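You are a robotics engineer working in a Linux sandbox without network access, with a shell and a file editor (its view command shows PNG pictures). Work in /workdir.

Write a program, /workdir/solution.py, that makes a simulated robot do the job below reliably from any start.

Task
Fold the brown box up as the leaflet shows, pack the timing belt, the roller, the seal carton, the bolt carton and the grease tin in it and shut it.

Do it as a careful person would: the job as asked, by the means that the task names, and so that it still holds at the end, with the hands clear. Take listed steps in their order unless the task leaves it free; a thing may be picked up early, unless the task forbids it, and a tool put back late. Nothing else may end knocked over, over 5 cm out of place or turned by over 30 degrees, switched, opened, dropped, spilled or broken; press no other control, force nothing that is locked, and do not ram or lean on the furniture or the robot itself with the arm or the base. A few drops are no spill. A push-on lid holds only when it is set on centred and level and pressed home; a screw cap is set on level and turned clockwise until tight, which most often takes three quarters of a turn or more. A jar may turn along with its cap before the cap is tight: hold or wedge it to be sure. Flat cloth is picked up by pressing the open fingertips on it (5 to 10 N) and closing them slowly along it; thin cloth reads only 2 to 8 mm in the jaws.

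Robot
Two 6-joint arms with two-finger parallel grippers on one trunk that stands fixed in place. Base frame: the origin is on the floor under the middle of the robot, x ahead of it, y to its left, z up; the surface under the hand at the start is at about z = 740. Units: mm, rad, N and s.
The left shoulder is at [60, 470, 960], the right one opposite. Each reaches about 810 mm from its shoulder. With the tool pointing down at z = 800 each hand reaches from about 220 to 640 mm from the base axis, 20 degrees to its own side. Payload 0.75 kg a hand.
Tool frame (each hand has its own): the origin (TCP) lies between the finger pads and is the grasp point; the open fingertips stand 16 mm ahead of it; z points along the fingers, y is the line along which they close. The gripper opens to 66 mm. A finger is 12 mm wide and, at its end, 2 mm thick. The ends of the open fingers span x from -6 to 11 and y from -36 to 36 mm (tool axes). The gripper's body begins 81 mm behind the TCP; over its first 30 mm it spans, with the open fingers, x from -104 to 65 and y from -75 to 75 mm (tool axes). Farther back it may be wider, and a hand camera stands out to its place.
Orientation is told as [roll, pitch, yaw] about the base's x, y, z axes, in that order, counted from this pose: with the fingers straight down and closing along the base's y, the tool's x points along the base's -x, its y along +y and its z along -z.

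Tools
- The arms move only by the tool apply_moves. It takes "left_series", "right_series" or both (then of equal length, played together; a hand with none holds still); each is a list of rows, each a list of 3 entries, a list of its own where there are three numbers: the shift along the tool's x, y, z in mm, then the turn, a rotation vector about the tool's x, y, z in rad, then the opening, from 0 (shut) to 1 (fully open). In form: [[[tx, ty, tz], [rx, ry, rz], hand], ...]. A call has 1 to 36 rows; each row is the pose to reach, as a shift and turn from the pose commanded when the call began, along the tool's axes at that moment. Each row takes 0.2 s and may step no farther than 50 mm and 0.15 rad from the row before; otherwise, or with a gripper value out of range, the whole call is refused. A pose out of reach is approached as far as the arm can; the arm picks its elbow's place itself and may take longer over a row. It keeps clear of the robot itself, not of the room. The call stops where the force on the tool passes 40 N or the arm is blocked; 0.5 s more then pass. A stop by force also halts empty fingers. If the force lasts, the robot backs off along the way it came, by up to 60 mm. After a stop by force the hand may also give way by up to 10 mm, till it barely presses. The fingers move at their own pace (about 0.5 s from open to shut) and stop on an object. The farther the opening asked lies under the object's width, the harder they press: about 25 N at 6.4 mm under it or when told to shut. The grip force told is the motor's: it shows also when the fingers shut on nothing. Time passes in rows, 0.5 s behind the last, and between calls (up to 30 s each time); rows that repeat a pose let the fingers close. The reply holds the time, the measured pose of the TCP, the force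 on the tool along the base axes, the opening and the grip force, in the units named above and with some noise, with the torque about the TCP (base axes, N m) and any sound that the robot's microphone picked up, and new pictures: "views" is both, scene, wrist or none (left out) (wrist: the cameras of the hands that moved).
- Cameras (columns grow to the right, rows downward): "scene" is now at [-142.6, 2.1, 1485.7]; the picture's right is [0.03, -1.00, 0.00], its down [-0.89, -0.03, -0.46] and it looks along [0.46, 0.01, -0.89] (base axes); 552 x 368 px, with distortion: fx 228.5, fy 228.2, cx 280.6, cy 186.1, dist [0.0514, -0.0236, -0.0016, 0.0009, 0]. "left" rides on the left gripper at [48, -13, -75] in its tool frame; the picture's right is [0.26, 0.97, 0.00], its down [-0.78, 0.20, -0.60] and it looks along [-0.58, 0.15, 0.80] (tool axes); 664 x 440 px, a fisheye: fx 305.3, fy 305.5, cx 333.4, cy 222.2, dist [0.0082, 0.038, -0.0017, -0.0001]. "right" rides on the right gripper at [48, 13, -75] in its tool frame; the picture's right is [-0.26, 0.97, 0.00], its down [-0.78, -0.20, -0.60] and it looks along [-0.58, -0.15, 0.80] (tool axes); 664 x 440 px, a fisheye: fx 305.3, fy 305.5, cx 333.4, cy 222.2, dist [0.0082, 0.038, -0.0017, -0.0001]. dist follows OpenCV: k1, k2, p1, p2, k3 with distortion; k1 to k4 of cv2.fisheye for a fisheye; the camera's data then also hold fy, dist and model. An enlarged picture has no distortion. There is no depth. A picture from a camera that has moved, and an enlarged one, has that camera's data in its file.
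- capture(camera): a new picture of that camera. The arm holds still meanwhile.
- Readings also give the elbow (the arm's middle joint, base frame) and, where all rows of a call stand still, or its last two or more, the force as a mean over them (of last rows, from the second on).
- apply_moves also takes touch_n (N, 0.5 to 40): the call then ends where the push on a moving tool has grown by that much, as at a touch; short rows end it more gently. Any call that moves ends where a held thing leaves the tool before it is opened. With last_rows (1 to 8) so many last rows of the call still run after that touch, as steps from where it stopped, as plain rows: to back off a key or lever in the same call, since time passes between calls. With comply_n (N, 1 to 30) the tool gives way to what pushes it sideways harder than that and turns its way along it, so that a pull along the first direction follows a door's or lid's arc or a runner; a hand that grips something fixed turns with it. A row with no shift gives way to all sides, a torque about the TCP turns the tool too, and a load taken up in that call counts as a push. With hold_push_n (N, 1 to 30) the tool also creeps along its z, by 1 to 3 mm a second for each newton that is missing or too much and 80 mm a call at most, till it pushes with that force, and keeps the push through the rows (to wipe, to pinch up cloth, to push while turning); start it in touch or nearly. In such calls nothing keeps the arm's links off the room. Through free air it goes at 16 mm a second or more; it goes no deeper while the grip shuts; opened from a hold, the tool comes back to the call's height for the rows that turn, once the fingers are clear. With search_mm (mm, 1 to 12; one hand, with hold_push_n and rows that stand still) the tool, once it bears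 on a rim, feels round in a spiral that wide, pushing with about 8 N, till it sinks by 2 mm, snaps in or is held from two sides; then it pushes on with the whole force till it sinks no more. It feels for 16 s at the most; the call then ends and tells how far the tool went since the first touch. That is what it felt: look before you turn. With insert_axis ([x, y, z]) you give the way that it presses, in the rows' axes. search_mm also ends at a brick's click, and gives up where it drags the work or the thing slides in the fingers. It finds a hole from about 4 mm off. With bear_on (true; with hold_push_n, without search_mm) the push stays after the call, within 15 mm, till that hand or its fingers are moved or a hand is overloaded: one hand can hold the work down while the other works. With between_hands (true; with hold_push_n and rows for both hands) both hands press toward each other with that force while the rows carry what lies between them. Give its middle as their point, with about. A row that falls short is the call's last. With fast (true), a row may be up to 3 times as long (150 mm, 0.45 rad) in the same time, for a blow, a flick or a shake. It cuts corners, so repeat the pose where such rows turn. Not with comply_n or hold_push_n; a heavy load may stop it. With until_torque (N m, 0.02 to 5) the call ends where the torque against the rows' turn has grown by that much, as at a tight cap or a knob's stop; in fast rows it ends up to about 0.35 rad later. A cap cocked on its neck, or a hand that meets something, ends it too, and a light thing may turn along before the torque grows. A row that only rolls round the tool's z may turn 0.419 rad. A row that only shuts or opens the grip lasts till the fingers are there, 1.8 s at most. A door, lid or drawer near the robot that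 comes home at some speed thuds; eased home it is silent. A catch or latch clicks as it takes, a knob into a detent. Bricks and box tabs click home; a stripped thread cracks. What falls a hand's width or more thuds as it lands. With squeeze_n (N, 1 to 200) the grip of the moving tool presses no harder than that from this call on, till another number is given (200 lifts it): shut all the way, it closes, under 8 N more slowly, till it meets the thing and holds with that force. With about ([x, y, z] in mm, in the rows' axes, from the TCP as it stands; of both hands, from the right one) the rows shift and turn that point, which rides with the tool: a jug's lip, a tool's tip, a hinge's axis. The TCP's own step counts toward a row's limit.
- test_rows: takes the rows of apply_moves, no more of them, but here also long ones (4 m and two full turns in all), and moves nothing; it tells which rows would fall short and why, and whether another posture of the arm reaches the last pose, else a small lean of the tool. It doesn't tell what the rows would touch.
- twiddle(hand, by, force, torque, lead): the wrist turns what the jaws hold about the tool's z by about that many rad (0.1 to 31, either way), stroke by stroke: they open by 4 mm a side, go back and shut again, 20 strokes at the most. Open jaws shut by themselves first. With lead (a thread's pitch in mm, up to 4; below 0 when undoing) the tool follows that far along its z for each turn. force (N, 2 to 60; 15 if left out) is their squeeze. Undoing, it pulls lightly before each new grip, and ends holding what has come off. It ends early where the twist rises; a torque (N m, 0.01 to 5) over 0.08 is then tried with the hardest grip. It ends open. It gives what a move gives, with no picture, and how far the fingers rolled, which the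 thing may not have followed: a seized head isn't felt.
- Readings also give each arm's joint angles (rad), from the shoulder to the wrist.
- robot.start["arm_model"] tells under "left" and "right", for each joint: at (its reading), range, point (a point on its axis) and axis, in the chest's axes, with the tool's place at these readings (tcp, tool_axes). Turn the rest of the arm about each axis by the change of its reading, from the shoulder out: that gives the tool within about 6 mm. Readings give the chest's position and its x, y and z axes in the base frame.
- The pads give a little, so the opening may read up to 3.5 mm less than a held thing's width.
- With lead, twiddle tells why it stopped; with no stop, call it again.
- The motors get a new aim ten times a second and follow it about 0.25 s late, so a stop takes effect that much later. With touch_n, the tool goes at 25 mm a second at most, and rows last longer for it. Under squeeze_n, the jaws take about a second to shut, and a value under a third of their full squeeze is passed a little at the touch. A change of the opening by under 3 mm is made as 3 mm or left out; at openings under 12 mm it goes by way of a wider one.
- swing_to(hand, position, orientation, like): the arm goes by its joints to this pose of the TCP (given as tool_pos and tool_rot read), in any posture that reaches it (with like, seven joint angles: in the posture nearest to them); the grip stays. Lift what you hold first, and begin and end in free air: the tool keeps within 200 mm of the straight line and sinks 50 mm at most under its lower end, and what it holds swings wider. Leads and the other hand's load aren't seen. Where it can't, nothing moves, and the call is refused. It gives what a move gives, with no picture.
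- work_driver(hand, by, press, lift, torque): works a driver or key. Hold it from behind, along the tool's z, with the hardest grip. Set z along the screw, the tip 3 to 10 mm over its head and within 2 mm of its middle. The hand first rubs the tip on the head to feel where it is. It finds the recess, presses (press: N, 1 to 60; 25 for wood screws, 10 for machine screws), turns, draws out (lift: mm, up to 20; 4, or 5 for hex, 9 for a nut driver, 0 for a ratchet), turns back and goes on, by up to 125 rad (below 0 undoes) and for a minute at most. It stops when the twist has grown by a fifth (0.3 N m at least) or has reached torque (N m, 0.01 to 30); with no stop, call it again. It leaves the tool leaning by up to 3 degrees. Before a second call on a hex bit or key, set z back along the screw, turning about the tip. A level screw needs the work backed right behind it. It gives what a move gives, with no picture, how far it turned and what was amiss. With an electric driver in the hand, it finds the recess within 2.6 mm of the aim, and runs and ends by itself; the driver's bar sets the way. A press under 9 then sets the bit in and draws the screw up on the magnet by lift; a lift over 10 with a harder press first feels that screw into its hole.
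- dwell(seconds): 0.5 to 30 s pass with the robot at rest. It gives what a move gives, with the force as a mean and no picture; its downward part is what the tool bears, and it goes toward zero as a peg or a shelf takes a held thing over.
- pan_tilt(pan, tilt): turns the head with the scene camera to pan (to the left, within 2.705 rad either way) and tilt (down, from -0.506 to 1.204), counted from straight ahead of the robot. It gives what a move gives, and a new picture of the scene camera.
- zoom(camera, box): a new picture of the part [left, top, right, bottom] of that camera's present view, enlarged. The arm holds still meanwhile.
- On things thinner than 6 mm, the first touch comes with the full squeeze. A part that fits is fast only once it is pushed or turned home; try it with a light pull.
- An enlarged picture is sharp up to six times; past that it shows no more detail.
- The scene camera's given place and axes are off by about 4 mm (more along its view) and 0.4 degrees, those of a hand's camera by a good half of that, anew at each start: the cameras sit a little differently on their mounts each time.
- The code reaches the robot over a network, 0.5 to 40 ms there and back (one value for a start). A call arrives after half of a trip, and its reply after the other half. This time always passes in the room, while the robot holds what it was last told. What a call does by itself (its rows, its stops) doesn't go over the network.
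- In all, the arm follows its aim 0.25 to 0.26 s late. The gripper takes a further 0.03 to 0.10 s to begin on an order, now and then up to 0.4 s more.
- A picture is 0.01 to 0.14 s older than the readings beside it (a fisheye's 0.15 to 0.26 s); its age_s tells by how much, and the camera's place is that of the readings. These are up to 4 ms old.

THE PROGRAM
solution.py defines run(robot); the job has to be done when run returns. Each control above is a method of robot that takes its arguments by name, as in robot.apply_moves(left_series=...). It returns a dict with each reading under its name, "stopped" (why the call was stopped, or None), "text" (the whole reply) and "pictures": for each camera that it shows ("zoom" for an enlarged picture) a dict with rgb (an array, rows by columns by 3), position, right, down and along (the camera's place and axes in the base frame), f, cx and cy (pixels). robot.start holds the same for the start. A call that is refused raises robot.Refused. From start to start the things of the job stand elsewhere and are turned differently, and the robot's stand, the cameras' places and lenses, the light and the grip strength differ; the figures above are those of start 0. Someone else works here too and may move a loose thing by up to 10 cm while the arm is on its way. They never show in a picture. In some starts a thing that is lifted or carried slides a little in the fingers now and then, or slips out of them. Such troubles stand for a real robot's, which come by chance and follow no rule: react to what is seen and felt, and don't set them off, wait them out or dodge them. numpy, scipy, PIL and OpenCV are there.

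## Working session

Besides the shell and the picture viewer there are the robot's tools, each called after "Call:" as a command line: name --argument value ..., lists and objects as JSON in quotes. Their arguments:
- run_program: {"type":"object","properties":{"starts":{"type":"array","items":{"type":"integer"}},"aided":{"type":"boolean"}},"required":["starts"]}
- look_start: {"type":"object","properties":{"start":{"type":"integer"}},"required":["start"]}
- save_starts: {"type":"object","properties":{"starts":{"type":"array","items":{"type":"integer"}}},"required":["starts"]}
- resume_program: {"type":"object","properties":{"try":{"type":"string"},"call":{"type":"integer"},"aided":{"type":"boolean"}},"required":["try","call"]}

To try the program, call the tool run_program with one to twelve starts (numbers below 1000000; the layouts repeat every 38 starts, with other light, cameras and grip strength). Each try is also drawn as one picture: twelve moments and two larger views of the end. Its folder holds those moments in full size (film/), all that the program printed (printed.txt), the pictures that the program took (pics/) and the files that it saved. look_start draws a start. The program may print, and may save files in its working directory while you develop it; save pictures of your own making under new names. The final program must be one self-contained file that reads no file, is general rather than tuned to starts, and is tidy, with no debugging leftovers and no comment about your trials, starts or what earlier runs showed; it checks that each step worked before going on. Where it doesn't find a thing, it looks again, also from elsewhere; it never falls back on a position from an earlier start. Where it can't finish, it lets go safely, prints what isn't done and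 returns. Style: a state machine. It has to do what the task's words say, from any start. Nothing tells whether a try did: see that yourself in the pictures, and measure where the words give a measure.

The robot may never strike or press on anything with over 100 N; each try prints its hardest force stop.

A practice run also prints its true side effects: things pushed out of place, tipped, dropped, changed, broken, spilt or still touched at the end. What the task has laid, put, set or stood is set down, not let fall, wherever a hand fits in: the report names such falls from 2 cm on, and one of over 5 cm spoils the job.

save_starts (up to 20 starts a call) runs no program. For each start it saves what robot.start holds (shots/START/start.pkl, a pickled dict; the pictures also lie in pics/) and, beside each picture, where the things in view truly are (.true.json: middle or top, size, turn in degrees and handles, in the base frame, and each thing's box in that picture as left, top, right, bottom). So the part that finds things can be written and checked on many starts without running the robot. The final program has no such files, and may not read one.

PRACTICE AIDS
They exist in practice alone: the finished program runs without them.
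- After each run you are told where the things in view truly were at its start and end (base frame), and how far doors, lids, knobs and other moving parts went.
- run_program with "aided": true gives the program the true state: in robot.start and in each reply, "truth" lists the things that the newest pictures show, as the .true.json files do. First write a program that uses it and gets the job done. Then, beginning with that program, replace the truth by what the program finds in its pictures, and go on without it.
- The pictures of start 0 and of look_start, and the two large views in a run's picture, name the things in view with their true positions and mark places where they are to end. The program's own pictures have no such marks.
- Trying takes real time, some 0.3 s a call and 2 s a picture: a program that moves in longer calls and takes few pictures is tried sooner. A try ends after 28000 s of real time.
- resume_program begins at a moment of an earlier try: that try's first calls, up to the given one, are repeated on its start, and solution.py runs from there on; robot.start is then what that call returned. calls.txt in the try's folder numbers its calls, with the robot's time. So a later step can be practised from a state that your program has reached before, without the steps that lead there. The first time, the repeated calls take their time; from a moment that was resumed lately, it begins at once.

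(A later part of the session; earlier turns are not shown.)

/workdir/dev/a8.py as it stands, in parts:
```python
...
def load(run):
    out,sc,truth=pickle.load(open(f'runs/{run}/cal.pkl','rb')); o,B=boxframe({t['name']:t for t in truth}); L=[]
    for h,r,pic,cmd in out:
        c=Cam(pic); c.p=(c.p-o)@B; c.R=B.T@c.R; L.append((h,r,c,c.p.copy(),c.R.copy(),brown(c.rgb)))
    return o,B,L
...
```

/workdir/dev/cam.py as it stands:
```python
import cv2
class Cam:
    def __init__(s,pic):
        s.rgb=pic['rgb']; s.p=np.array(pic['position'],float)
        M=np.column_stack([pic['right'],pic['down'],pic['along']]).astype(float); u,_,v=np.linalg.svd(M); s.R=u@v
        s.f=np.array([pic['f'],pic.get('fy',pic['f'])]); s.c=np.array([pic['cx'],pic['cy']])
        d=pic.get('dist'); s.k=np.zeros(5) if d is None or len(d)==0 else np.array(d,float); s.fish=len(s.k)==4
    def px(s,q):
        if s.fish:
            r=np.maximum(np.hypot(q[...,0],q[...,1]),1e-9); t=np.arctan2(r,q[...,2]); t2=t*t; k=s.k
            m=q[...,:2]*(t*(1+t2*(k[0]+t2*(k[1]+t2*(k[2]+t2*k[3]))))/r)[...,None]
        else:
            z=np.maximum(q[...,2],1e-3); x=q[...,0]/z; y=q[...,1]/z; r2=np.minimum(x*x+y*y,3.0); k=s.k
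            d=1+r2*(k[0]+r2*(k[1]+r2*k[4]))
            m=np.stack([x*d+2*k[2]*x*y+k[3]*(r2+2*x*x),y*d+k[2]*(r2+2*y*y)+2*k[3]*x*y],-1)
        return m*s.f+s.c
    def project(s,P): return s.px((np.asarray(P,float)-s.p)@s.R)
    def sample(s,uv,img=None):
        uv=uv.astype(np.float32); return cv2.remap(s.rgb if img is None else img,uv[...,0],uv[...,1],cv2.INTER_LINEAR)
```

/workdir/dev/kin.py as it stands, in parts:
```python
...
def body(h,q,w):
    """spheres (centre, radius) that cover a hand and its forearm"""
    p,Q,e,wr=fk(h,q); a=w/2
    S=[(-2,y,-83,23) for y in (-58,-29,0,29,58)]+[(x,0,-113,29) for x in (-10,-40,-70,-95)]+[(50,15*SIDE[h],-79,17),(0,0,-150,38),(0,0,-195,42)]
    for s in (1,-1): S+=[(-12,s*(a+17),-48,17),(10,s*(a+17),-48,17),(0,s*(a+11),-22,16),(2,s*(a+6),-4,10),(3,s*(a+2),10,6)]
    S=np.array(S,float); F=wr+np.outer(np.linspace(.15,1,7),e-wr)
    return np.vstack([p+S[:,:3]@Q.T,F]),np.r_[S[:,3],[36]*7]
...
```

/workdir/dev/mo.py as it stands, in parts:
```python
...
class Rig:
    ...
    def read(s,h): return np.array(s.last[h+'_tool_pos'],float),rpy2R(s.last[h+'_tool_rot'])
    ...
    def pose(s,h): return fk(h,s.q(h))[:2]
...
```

View /workdir/pics/m.png

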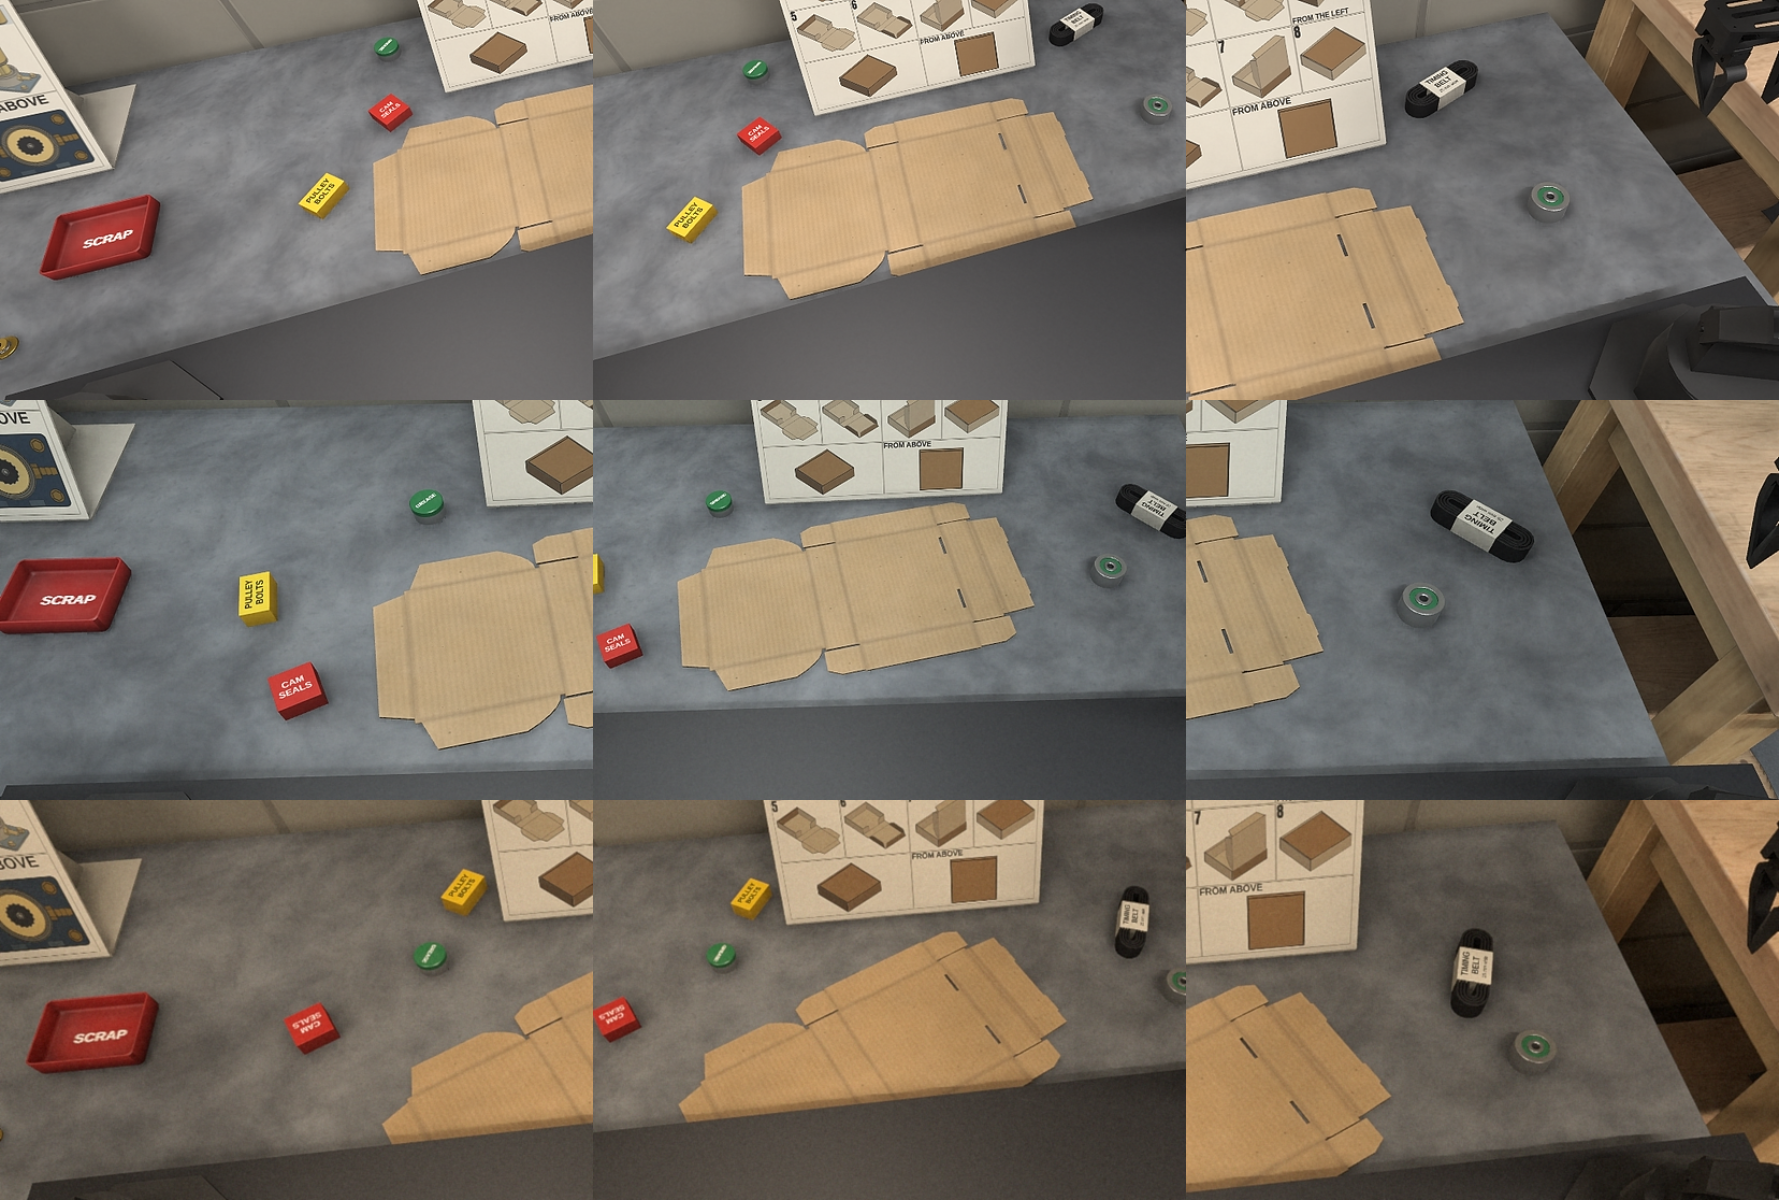

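```bash
mkdir -p /workdir/src; cd /workdir/src; cat > p1_model.py <<'E'
"""Fold a die-cut box with two arms, pack five parts into it and shut it.

Lengths are in mm and forces in N; hinge angles and leans are in degrees, joint angles and yaws in rad.
The box frame has its origin on the table under the middle of the box floor, with Y toward the lid.
"Far" and "near" are the box's +X and -X sides.
"""
from collections import Counter, namedtuple
from itertools import product

import cv2
import numpy as np
from scipy.ndimage import gaussian_filter1d
from scipy.optimize import least_squares

TABLE = 740.0
ZERO = np.zeros(3)
EX, EY, UP = np.eye(3)


class Trouble(Exception):
    """A step did not work; the state machine clears the hands and tries it again."""


# ------------------------------------------------------------------------------------------- geometry

def unit(v):
    return np.asarray(v, float) / np.linalg.norm(v)


def rotation(vector):
    return cv2.Rodrigues(np.array(vector, float))[0]


def rotation_vector(matrix):
    return cv2.Rodrigues(np.array(matrix, float))[0].ravel()


def roll(a):
    c, s = np.cos(a), np.sin(a)
    return np.array([[1, 0, 0], [0, c, -s], [0, s, c]])


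def pitch(a):
    c, s = np.cos(a), np.sin(a)
    return np.array([[c, 0, s], [0, 1, 0], [-s, 0, c]])


def yaw(a):
    c, s = np.cos(a), np.sin(a)
    return np.array([[c, -s, 0], [s, c, 0], [0, 0, 1]])


def heading(degrees):
    return np.array([np.cos(np.radians(degrees)), np.sin(np.radians(degrees))])


def tool_axes(closing, lean=ZERO):
    """Axes of a hand that points down and closes along `closing`, its wrist tilted by the vector `lean`."""
    y = unit(closing)
    return rotation(np.cross(UP, np.radians(lean))) @ np.column_stack([np.cross(y, -UP), y, -UP])


def hull(points):
    """The corners of the convex hull of plane points, counter-clockwise, as indices."""
    return cv2.convexHull(np.asarray(points, np.float32), returnPoints=False).ravel()


def outward(polygon):
    side = np.roll(polygon, -1, 0) - polygon
    return np.c_[side[:, 1], -side[:, 0]] / np.maximum(np.linalg.norm(side, axis=1), 1e-9)[:, None]


def outside(polygon, points):
    """How far points lie beyond the sides of a convex polygon (negative inside)."""
    normals = outward(polygon)
    return (points @ normals.T - (normals * polygon).sum(1)).max(-1)


Solid = namedtuple('Solid', 'centre axes half')


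def block(low, high, axes=np.eye(3), origin=ZERO):
    low, high = np.array(low, float), np.array(high, float)
    return Solid(origin + axes @ (low + high) / 2, axes, (high - low) / 2)


class Solids:
    """A set of oriented blocks that tells its distance from spheres."""

    def __init__(self, solids):
        self.centres, self.axes, self.halves = (np.array(v) for v in zip(*solids))

    def distance(self, spheres):
        beyond = np.abs((spheres[:, :3] - self.centres[:, None]) @ self.axes) - self.halves[:, None]
        distance = np.linalg.norm(np.maximum(beyond, 0), axis=2) + np.minimum(beyond.max(2), 0)
        return (distance - spheres[:, 3]).min()


def sphere_gap(a, b):
    return (np.linalg.norm(a[:, None, :3] - b[:, :3], axis=2) - a[:, 3:] - b[:, 3]).min()


# ------------------------------------------------------------------------------------------- the things

CARD = 3.0
WALL, WALL_TOP, INNER_WALL, LID, FLAP = 48.1, 6.7, 45.9, 173.0, 40.0
HALF_X, HALF_Y, EAR_Y, WING_X = 101.5, 91.6, 88.2, 97.0
SIDES = {'far': 1, 'near': -1}

Panel = namedtuple('Panel', 'parent hinge axis corners')


def make_panels():
    """The blank lying flat, parents first. A positive angle lifts a panel toward its parent's inner face."""
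    panels = {}

    def add(name, parent, hinge, away, outline):
        corners = np.array([(x, y, z) for z in (0, CARD) for x, y in outline], float)
        panels[name] = Panel(parent, np.r_[hinge, CARD / 2], np.cross(away, UP), corners)

    def across(*half):
        return [(s * x, y) for x, y in half for s in (1, -1)]

    add('floor', None, (0, 0), EX, across((HALF_X, -HALF_Y), (HALF_X, HALF_Y)))
    add('front wall', 'floor', (0, -HALF_Y), -EY, across((103, -HALF_Y), (103, -139.7)))
    add('wall top', 'front wall', (0, -139.7), -EY, across((99, -139.7), (99, -146.4)))
    add('inner wall', 'wall top', (0, -146.4), -EY, across((98.7, -146.4), (95.8, -192.3)))
    add('back wall', 'floor', (0, HALF_Y), EY, across((HALF_X, HALF_Y), (HALF_X, 139.7)))
    add('lid', 'back wall', (0, 139.7), EY, across((WING_X, 139.7), (WING_X, 312.7)))
    add('flap', 'lid', (0, 312.7), EY, across((93, 312.7), (81, 352.7)))
    for end, s in SIDES.items():
        def mirrored(*outline):
            return [(s * x, y) for x, y in outline]

        add(f'{end} tab', 'inner wall', (0, -192.3), -EY,
            mirrored((38.5, -192.3), (40.5, -195.3), (71.5, -195.3), (73.5, -192.3)))
        add(f'{end} side', 'floor', (s * HALF_X, 0), s * EX,
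            mirrored((HALF_X, -EAR_Y), (149.6, -EAR_Y), (149.6, EAR_Y), (HALF_X, EAR_Y)))
        add(f'{end} front ear', f'{end} side', (0, -EAR_Y), -EY,
            mirrored((104.5, -EAR_Y), (104.5, -148.2), (137.5, -148.2), (147.6, -128.2), (147.6, -EAR_Y)))
        add(f'{end} back ear', f'{end} side', (0, EAR_Y), EY,
            mirrored((104.5, EAR_Y), (104.5, 143.2), (138, 143.2), (147.6, 123.2), (147.6, EAR_Y)))
        add(f'{end} wing', 'lid', (s * WING_X, 0), s * EX,
            mirrored((WING_X, 146), (104, 147.5), (113, 153), (122, 163), (130, 175.5), (137, 189), (137, 290.5),
                     (WING_X, 306)))
    return panels


PANELS = make_panels()


def spring_back(angle):
    """Where a crease comes to rest after it was bent this far."""
    return max(0.0, 0.65 * (angle - 15))


def spring(angle, farthest=0.0):
    """How far (rad) a crease at `angle` is strained, once it has been bent as far as `farthest`."""
    return max(0.0, np.radians(angle - max(0.0, 0.68 * (max(farthest, angle) - 15))))


class Box:
    """Where the box stands and how each crease is bent."""

    def __init__(self, x, y, turn, angles=None):
        self.place = np.array([x, y, turn], float)
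        self.angles = dict(angles or dict.fromkeys(PANELS, 0.0))

    @property
    def axes(self):
        return yaw(self.place[2])

    @property
    def origin(self):
        return np.r_[self.place[:2], TABLE]

    def at(self, *point):
        return self.origin + self.axes @ np.array(point, float)

    def local(self, point):
        return (point - self.origin) @ self.axes

    def tool(self, closing, lean=ZERO):
        return self.axes @ tool_axes(closing, lean)

    def frames(self):
        """For each panel the turn and shift that take its flat coordinates to the base frame."""
        frames = {None: (self.axes, self.origin)}
        for name, panel in PANELS.items():
            axes, shift = frames[panel.parent]
            bend = rotation(panel.axis * np.radians(self.angles[name]))
            frames[name] = axes @ bend, shift + axes @ (panel.hinge - bend @ panel.hinge)
        del frames[None]
        return frames

    def corners(self):
        return [PANELS[name].corners @ axes.T + shift for name, (axes, shift) in self.frames().items()]

    def solids(self):
        return [block(PANELS[name].corners.min(0), PANELS[name].corners.max(0), *frame)
                for name, frame in self.frames().items()]


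# size: length, width, height; slot: its place in the box; closing: the box axis along which it is held there
Kind = namedtuple('Kind', 'size shape slot closing')
KINDS = {
    'timing belt': Kind((137, 43, 26), 'oval', (-52, 2), EX),
    'roller': Kind((50, 50, 27), 'round', (58, -30), EY),
    'seal carton': Kind((50, 50, 22), 'square', (5, 40), EY),
    'bolt carton': Kind((62, 36, 24), 'oblong', (1, -34), EX),
    'grease tin': Kind((44, 44, 24), 'round', (63, 36), EY),
}


class Item:
    """A part to be packed: the middle of its underside and the yaw of its length."""

    def __init__(self, name, foot, turn=0.0):
        self.name, self.kind = name, KINDS[name]
        self.foot, self.turn = np.array(foot, float), turn

    def outline(self):
        length, width, _ = self.kind.size
        if self.kind.shape in ('square', 'oblong'):
            flat = np.array([(1, 1), (-1, 1), (-1, -1), (1, -1)]) * (length / 2, width / 2)
        else:
            flat = heading(np.arange(7.5, 360, 15)).T * width / 2
            flat[:, 0] += np.sign(flat[:, 0]) * (length - width) / 2
        return flat @ yaw(self.turn)[:2, :2].T + self.foot[:2]

    def solid(self):
        length, width, height = self.kind.size
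        return block((-length / 2, -width / 2, 0), (length / 2, width / 2, height), yaw(self.turn), self.foot)

    def spheres(self):
        length, width, height = self.kind.size
        return np.array([np.r_[self.foot + yaw(self.turn) @ (x, y, height / 2), 15]
                         for x in np.linspace(12 - length / 2, length / 2 - 12, 2 + length // 60)
                         for y in (12 - width / 2, width / 2 - 12)])


E
cat > p2_arms.py <<'E'
# ------------------------------------------------------------------------------------------- the arms

UPPER_ARM, ELBOW_BEND, FOREARM, WRIST = np.hypot(59.55, 300), np.arctan2(59.55, 300), 300.0, 200.0
JOINT_LOW = np.array([-3.03, -1.79, 0.25, -3.0, 0.03, -3.0])
JOINT_HIGH = np.array([3.03, 1.2, 3.08, 3.0, 2.15, 3.0])
COMPLIANCE = np.array([15, 3.3, 3.8, 11, 4.5, 80]) * 1e-3     # rad per N m
LAG_UP = np.array([2, 6, 6, 2, 1, 3]) * 1e-3                  # how far a joint stays behind its aim, rising
LAG_DOWN = np.array([-2, -19, -6, -2, -6, -2]) * 1e-3         # and falling
FINGERS_DOWN = np.diag([-1.0, 1.0, -1.0])
OPEN = 66.0
PLATFORM_EDGE, PLATFORM_TOP = 185.0, 813.0
OWN_BODY = [block((-400, -700, 600), (PLATFORM_EDGE, 700, PLATFORM_TOP)),
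            block((0, 410, 800), (120, 530, 1000)), block((0, -530, 800), (120, -410, 1000))]

HAND_SPHERES = np.array([(-2, y, -83, 21) for y in (-57, -29, 0, 29, 57)]
                        + [(x, 0, -113, 28) for x in (-10, -40, -68, -92)]
                        + [(50, 0, -80, 24), (0, 0, -150, 38), (0, 0, -195, 42)], float)
FINGER_SPHERES = np.array([(-14, 14, -48, 15), (10, 14, -48, 15), (0, 9, -24, 14), (2, 6, -5, 9), (3, 2, 10, 6)], float)

# A pose on a straight way: a fingertip's place, the tool's axes, the opening, the force to exert, the rows to take.
Way = namedtuple('Way', 'tip axes opening push rows', defaults=(ZERO, None))
# One row: the true joint angles wanted, the lag and push allowed for, the opening, the joint angles to ask for.
Row = namedtuple('Row', 'joints lag push opening order')


def fingertip(opening, finger=0):
    """The tip of the finger on the tool's +y or -y side (1, -1), or the point between both (0)."""
    return np.array([3.4, finger * opening / 2, 16.0])


class Arm:
    """One soft arm, steered by its true pose: the joints' zero errors, friction and give are allowed for."""

    def __init__(self, body, name):
        self.body, self.name = body, name
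        self.sign = 1.0 if name == 'right' else -1.0
        self.shoulder = np.array([60.0, -self.sign * 470, 960.0])
        self.offsets = np.zeros(6)
        self.load = np.zeros((0, 4))
        self.sent = self.reading()
        self.row = Row(self.joints(), (LAG_UP + LAG_DOWN) / 2, ZERO, self.width, None)

    # ---- kinematics

    def forward(self, q):
        """The tool's place and axes, the elbow and the wrist."""
        swing = yaw(self.sign * q[0])
        elbow = self.shoulder + swing @ pitch(q[1] + ELBOW_BEND)[:, 2] * UPPER_ARM
        forearm = swing @ pitch(q[1] + q[2])
        wrist = elbow + forearm[:, 2] * FOREARM
        axes = forearm @ yaw(self.sign * q[3]) @ pitch(q[4]) @ yaw(self.sign * q[5])
        return wrist + axes[:, 2] * WRIST, axes, elbow, wrist

    def inverse(self, place, axes):
        wrist = place - axes[:, 2] * WRIST - self.shoulder
        cosine = np.clip((wrist @ wrist - UPPER_ARM ** 2 - FOREARM ** 2) / (2 * UPPER_ARM * FOREARM), -1, 1)
        bend, swing = np.arccos(cosine), np.arctan2(wrist[1], wrist[0])
        lift = (np.arctan2(np.hypot(*wrist[:2]), wrist[2])
                - np.arctan2(FOREARM * np.sin(bend), UPPER_ARM + FOREARM * cosine))
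        m = (yaw(swing) @ pitch(lift + bend)).T @ axes
        return np.array([self.sign * swing, lift - ELBOW_BEND, bend + ELBOW_BEND,
                         self.sign * np.arctan2(m[1, 2], m[0, 2]), np.arccos(np.clip(m[2, 2], -1, 1)),
                         self.sign * np.arctan2(m[2, 1], -m[2, 0])])

    def solve(self, way, finger=0):
        q = self.inverse(way.tip - way.axes @ fingertip(way.opening, finger), way.axes)
        return q if np.all((q > JOINT_LOW) & (q < JOINT_HIGH)) else None

    def jacobian(self, q):
        place, axes, elbow, wrist = self.forward(q)
        swing = yaw(self.sign * q[0])
        forearm = swing @ pitch(q[1] + q[2])
        joint_axes = np.array([self.sign * UP, swing[:, 1], swing[:, 1], self.sign * forearm[:, 2],
                               (forearm @ yaw(self.sign * q[3]))[:, 1], self.sign * axes[:, 2]])
        levers = place - np.array([self.shoulder, self.shoulder, elbow, wrist, wrist, wrist])
        return np.c_[np.cross(joint_axes, levers) / 1000, joint_axes].T

    def spheres(self, q=None, opening=None):
        """Spheres (x, y, z, radius) that cover the hand, what it carries and the arm."""
        place, axes, elbow, wrist = self.forward(self.row.joints if q is None else q)
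        finger = FINGER_SPHERES + (0, (self.row.opening if opening is None else opening) / 2, 0, 0)
        hand = np.vstack([finger, finger * (1, -1, 1, 1), HAND_SPHERES, self.load])
        hand[:, :3] = hand[:, :3] @ axes.T + place
        along = np.linspace(0.15, 1, 6)[:, None]
        links = np.vstack([wrist + along * (elbow - wrist), self.shoulder + along * (elbow - self.shoulder)])
        return np.vstack([hand, np.c_[links, np.full(len(links), 38)]])

    # ---- readings

    @property
    def other(self):
        return self.body.left if self is self.body.right else self.body.right

    @property
    def width(self):
        return min(OPEN, self.body.last[f'{self.name}_grip_width'])

    @property
    def squeeze(self):
        return self.body.last[f'{self.name}_grasp_force']

    @property
    def axes(self):
        return self.forward(self.row.joints)[1]

    def reading(self):
        about_x, about_y, about_z = self.body.last[f'{self.name}_tool_rot']
        return (np.array(self.body.last[f'{self.name}_tool_pos'], float),
                yaw(about_z) @ pitch(about_y) @ roll(about_x) @ FINGERS_DOWN)

    def joints(self):
        q = np.delete(self.body.last[f'{self.name}_joint angles'], 2)
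        (place, axes), (rough_place, rough_axes) = self.reading(), self.forward(q)[:2]
        j = self.jacobian(q)
        error = np.r_[(place - rough_place) / 1000, rotation_vector(axes @ rough_axes.T)]
        return q + np.linalg.solve(j.T @ j + 1e-4 * np.eye(6), j.T @ error) + self.offsets

    def tip(self, finger=0):
        place, axes = self.forward(self.joints())[:2]
        return place + axes @ fingertip(self.width, finger)

    def set_offsets(self, offsets):
        self.row = self.row._replace(joints=self.row.joints + offsets - self.offsets)
        self.offsets = offsets

    # ---- planning

    def line(self, ways, finger=0, step=25, turn=0.1):
        """Rows that take a fingertip straight from pose to pose."""
        q, lag, push, opening, _ = self.row
        place, axes = self.forward(q)[:2]
        tip, rows = place + axes @ fingertip(opening, finger), []
        for way in ways:
            spin = rotation_vector(axes.T @ way.axes)
            count = way.rows or int(np.ceil(max(
                1, np.linalg.norm(way.tip - tip) / step, np.linalg.norm(spin) / turn,
                np.linalg.norm(way.push - push) / 6, abs(finger * (way.opening - opening)) / 6)))
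            for u in np.arange(1, count + 1) / count:
                now = Way(tip + u * (way.tip - tip), axes @ rotation(u * spin),
                          opening + u * (way.opening - opening), push + u * (way.push - push))
                goal = self.solve(now, finger)
                if goal is None or np.abs(goal - q).max() > 1.5:
                    raise Trouble(f'a pose is out of the {self.name} hand\'s reach')
                lag, q = np.clip(lag + 4 * (goal - q), LAG_DOWN, LAG_UP), goal
                lever = now.axes @ fingertip(now.opening, finger) / 1000
                torque = self.jacobian(q).T @ np.r_[now.push, np.cross(lever, now.push)]
                rows.append(Row(q, lag, now.push, now.opening, q - self.offsets + lag + COMPLIANCE * torque))
            tip, axes, opening, push = way[:4]
        return rows

    def clearance(self, q, opening, solids):
        spheres = self.spheres(q, opening)
        return min(solids.distance(spheres), sphere_gap(spheres, self.other.spheres()))

    def ease(self, ways, solids, finger=0):
        """How much room a run of poses leaves to the joints' limits and to obstacles: 1 is ample, 0 is none."""
        ease, before = 1.0, None
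        for way in ways:
            q = self.solve(way, finger)
            if q is None or (before is not None and np.abs(q - before).max() > 2):
                return -9.0
            limits = min((q - JOINT_LOW).min(), (JOINT_HIGH - q).min(), q[2] - JOINT_LOW[2] - 0.15)
            ease, before = min(ease, limits / 0.3, self.clearance(q, way.opening, solids) / 20), q
        return ease

    def between(self, a, b, fine=1):
        stride = np.linalg.norm(self.forward(a)[0] - self.forward(b)[0])
        return np.linspace(a, b, 1 + int(np.ceil(fine * max(1, np.abs(b - a).sum() / 0.2, stride / 35))))[1:]

    def route(self, goal, opening, solids, margin):
        """Joint angles to pass on a free way to `goal`, found by growing a tree from each end."""
        start, random = self.row.joints, np.random.default_rng(0)
        ends = [(q, self.clearance(q, opening, solids)) for q in (start, goal)]

        def free(a, b):
            return all(self.clearance(q, opening, solids)
                       > min(margin, *(room - 2 + 20 * np.abs(q - end)[:3].sum() for end, room in ends))
                       for q in random.permutation(self.between(a, b, 2)))

        if free(start, goal):
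            return [goal]
        trees = [[start]], [[goal]]
        for n in range(500):
            spread = min(1.0, 0.15 + n / 120)
            q = start + np.clip(random.uniform(-0.3, 1.3), 0, 1) * (goal - start)
            q = q + spread * random.normal((-0.1, -0.3, 0, 0, 0, 0), (0.25, 0.2, 0.25, 0.3, 0.3, 0.4))
            q = np.clip(q, JOINT_LOW + 0.12, JOINT_HIGH - 0.05)
            if self.clearance(q, opening, solids) < margin / 2:
                continue
            joined = []
            for tree in trees:
                nearest = min(tree, key=lambda path: np.abs(path[-1] - q) @ (3, 3, 3, 1, 1, 0.5))
                branch = next((path for path in (tree[0], nearest) if free(path[-1], q)), None)
                if branch:
                    tree.append(branch + [q])
                    joined.append(tree[-1])
            if len(joined) == 2:
                return joined[0][1:] + joined[1][-2::-1]
        raise Trouble(f'no free way for the {self.name} hand')

    # ---- moving

    def move(self, *ways, finger=0, step=25, turn=0.1, **options):
        return self.body.play({self: self.line(ways, finger, step, turn)}, **options)

    def shift(self, by, opening=None, push=ZERO, rows=None, **options):
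        """Move from where the hand truly is, keeping its orientation."""
        opening = self.row.opening if opening is None else opening
        return self.move(Way(self.tip() + by, self.axes, opening, push, rows), **options)

    def travel(self, way, solids, finger=0, margin=15):
        """Go to a pose through free air."""
        goal = self.solve(way, finger)
        if goal is None:
            raise Trouble(f'a pose is out of the {self.name} hand\'s reach')
        q, rows = self.row.joints, []
        for corner in self.route(goal, max(way.opening, self.width), solids, margin):
            lag = np.clip(self.row.lag + 4 * (corner - q), LAG_DOWN, LAG_UP)
            rows += [Row(p, lag, ZERO, way.opening, p - self.offsets + lag) for p in [*self.between(q, corner), corner]]
            q = corner
        return self.body.play({self: rows})

    def wait(self, seconds):
        return self.body.play({self: [self.row._replace(order=None)] * max(1, round(seconds / 0.2))})

    def settle(self, tip, finger=0):
        """Trim the push until the fingertip, in free air, is at `tip`; returns the push that this takes."""
        for _ in range(4):
            error = tip - self.tip(finger)
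            if np.linalg.norm(error) < 1:
                break
            j = self.jacobian(self.row.joints)[:3]
            push = self.row.push + np.linalg.solve(1000 * (j * COMPLIANCE) @ j.T + 0.5 * np.eye(3), error)
            self.move(Way(tip, self.axes, self.row.opening, push, 1), finger=finger)
        return self.row.push


class Body:
    """Both arms and the link to the robot."""

    def __init__(self, robot):
        self.robot, self.last, self.clicks = robot, robot.start, 0
        self.left, self.right = self.arms = Arm(self, 'left'), Arm(self, 'right')

    def play(self, plans, **options):
        """Run rows on one arm or both. False: something left a grip. Any other stop raises Trouble."""
        series = {arm: self.fill(arm, rows) for arm, rows in plans.items()}
        length = max(map(len, series.values()))
        for first in range(0, length, 36):
            call = {}
            for arm, steps in series.items():
                steps = (steps + steps[-1:] * length)[first:min(first + 36, length)]
                start, axes = arm.sent
                call[f'{arm.name}_series'] = [
                    [(axes.T @ (place - start)).tolist(), rotation_vector(axes.T @ turned).tolist(),
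                     float(np.clip(row.opening / OPEN, 0, 1))] for (place, turned), row in steps]
                arm.sent, arm.row = steps[-1]
            self.last = self.robot.apply_moves(**call, **options)
            self.clicks += sum(line.count('click') for line in self.last['text'].split('\n') if 'heard' in line)
            if self.last['stopped'] or 'out of reach' in self.last['text']:
                return self.halted(series)
        return True

    @staticmethod
    def fill(arm, rows):
        """The tool poses to ask for, with more of them wherever a row would be too long."""
        (place, axes), steps = arm.sent, []
        for row in rows:
            goal, goal_axes = (place, axes) if row.order is None else arm.forward(row.order)[:2]
            spin = rotation_vector(axes.T @ goal_axes)
            count = 1 + int(max(np.linalg.norm(goal - place) / 48, np.linalg.norm(spin) / 0.145))
            steps += [((place + u * (goal - place), axes @ rotation(u * spin)), row)
                      for u in np.arange(1, count + 1) / count]
            place, axes = goal, goal_axes
        return steps

    def halted(self, moving):
        """After a stop the robot counts from where the hands are, so a hand that was pressing is told again."""
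        stopped, slipped = self.last['stopped'], 'held thing' in self.last['text']
        pressing = {arm: [arm.row._replace(order=arm.inverse(*arm.sent))] * 2 for arm in self.arms if arm not in moving}
        for arm in self.arms if stopped else moving:
            arm.sent = arm.reading()
            if arm in moving or not slipped:
                arm.row = arm.row._replace(joints=arm.joints(), push=ZERO)
        if not slipped:
            raise Trouble(f'a move was stopped: {stopped or "out of reach"}')
        if pressing:
            self.play(pressing)
        return False


E
grep -h -A3 "held thing" /workdir/runs/*/printed.txt | head -8; grep -h "NOTE" /workdir/runs/0[2-6]*/printed.txt | sed 's/[0-9.-]\+/N/g' | sort | uniq -c | sort -rn | head -20 | cut -c1-220
```

```text
   NOTE stopped in row 2 (right hand): the held thing left the tool; the commanded pose is now the measured one
50 r + [-93.5 -29.6   5.8] - [-129.5  -29.5   36.8] F [ 0.6 -0.5  6.9] w 47.5 0.0 ls=19 box [471, -46, 741] -5
open r + [-92.  -29.3   5.9] - [-141.3  -29.4   46. ] F [ 3.2  4.7 16.8] w 63.5 0.1 ls=19 box [472, -45, 741] -5
unroll r + [-92.9 -30.4   4.3] - [-157.9  -30.8   13.3] F [ 1.9  4.9 14.8] w 65.6 0.1 ls=19 box [472, -45, 741] -5
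--
    s.keep(); assert not STRICT or 'held thing' in s.last['text'],angs(s); return False
                     ^^^^^^^^^^^^^^^^^^^^^^^^^^^^^^^^^^^^^^^^^^^^
AssertionError: llw=0 box [401, -130, 741] 1
     21    NOTE stopped in row N (right hand): the force on the tool passed its limit at N N (the readings are from after the stop); the commanded pose is now the measured one
      8    NOTE right hand out of reach, approached as far as the arm can: row N (row N: the arm can't take that pose from this posture; short by N mm and N rad)
      5    NOTE stopped in row N (left hand): the force on the tool passed its limit at N N (the readings are from after the stop); the commanded pose is now the measured one
      5    NOTE right hand out of reach, approached as far as the arm can: row N (row N: the arm would meet the robot's body; short by N mm and N rad)
      5    NOTE right hand out of reach, approached as far as the arm can: row N (row N: joint N at its end (N is at the shoulder); short by N mm and N rad)
      3    NOTE left hand out of reach, approached as far as the arm can: row N (row N: the arm would meet the robot's body; short by N mm and N rad)
      2    NOTE stopped in row N (right hand): the held thing left the tool; the commanded pose is now the measured one
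      2    NOTE stopped in row N (right hand): the force on the tool passed its limit at N N (the readings are from after the stop) (hand on the other arm); the commanded pose is now the measured one
      1    NOTE stopped in row N (right hand): the force on the tool passed its limit at N N (the readings are from after the stop) (hand on the robot's body); the commanded pose is now the measured one
      1    NOTE stopped in row N (left hand): the held thing left the tool; the commanded pose is now the measured one
      1    NOTE stopped in row N (left hand): the arm was blocked (hand on the other arm); the commanded pose is now the measured one
      1    NOTE right hand out of reach, approached as far as the arm can: row N (row N: the arm is stretched; short by N mm and N rad)
      1    NOTE left hand out of reach, approached as far as the arm can: row N (row N: the arm can't take that pose from this posture; short by N mm and N rad)
      1    NOTE left hand out of reach, approached as far as the arm can: row N (row N: joint N at its end (N is at the shoulder); short by N mm and N rad)
      1    NOTE heard: click, click
```

```bash
cd /workdir; cat > dev/a17.py <<'E'
exec(open('dev/base.py').read()+open('dev/kin.py').read()+open('dev/cam.py').read())
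import glob
np.set_printoptions(precision=2)
rows=[]
for f in sorted(glob.glob('runs/070*/sv.pkl')):
    o,t0,t1=pickle.load(open(f,'rb')); T={t['name']:t for t in t0}; C=[Cam(p) for p in o[1:]]
    X,Y=np.meshgrid(np.arange(300,650,10.),np.arange(300,520,10.)); tab=np.median(C[0].sample(C[0].project(np.dstack([X,Y,740+0*X]))).reshape(-1,3),0)
    b=T['brown box']['centre']; X,Y=np.meshgrid(np.arange(-50,50,5.)+b[0],np.arange(-50,50,5.)+b[1]); card=np.median(C[1].sample(C[1].project(np.dstack([X,Y,740+0*X]))).reshape(-1,3),0)
    print(f,'table',tab,'card',card/tab); row=[]
    for n in ('timing belt','roller','seal carton','bolt carton','grease tin'):
        t=T[n]; c=C[0 if t['centre'][1]>0 else 2]; Y,X=np.meshgrid(np.arange(80,-80,-.75)+t['centre'][1],np.arange(80,-80,-.75)+t['centre'][0])
        im=c.sample(c.project(np.dstack([X,Y,t['foot_top_z'][1]+0*X])))/tab; row.append(np.clip(im*110,0,255).astype(np.uint8))
        r=np.hypot(X-t['centre'][0],Y-t['centre'][1]); print('   ',n,np.median(im[(r>10)&(r<16)],0),end='')
    print(); rows.append(np.hstack(row))
cv2.imwrite('pics/m.png',np.vstack(rows[:4])[...,::-1]); print({k:v for k,v in o[1].items() if k!='rgb'})
E
python dev/a17.py
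```

```text
runs/070_start10/sv.pkl table [129. 129. 130.] card [1.54 1.29 0.95]
    timing belt [1.6  1.53 1.42]    roller [0.6  0.87 0.66]    seal carton [1.67 0.53 0.45]    bolt carton [1.67 1.54 0.61]    grease tin [0.48 0.97 0.61]
runs/070_start13/sv.pkl table [120. 124. 126.] card [1.57 1.31 0.98]
    timing belt [1.48 1.43 1.31]    roller [0.8  0.87 0.78]    seal carton [1.68 0.56 0.5 ]    bolt carton [1.88 1.68 0.57]    grease tin [0.49 1.02 0.63]
runs/070_start19/sv.pkl table [116. 107.  96.] card [1.6  1.34 0.98]
    timing belt [1.76 1.71 1.58]    roller [0.78 0.85 0.76]    seal carton [1.66 0.52 0.46]    bolt carton [1.72 1.43 0.29]    grease tin [0.57 1.08 0.69]
runs/070_start23/sv.pkl table [167. 159. 140.] card [1.38 1.18 0.94]
    timing belt [1.35 1.38 1.43]    roller [0.68 0.74 0.7 ]    seal carton [1.35 0.45 0.41]    bolt carton [1.22 1.16 0.71]    grease tin [0.61 0.87 0.66]
runs/070_start25/sv.pkl table [146. 144. 143.] card [1.51 1.26 0.94]
    timing belt [1.58 1.52 1.38]    roller [0.64 0.92 0.69]    seal carton [1.62 0.52 0.45]    bolt carton [1.67 1.65 0.76]    grease tin [0.6  1.1  0.72]
runs/070_start5/sv.pkl table [121. 121. 124.] card [1.5  1.26 0.93]
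    timing belt [1.69 1.66 1.52]    roller [0.71 0.81 0.7 ]    seal carton [1.79 0.57 0.49]    bolt carton [1.61 1.38 0.39]    grease tin [0.52 1.04 0.65]
{'position': array([-134.3,   -4.9, 1494.6]), 'right': array([-0.07, -1.  ,  0.  ]), 'down': array([-0.82,  0.05, -0.57]), 'along': array([ 0.57, -0.04, -0.82]), 'f': 672.7, 'cx': 616.4, 'cy': 206.0, 'age_s': 0.041}
```

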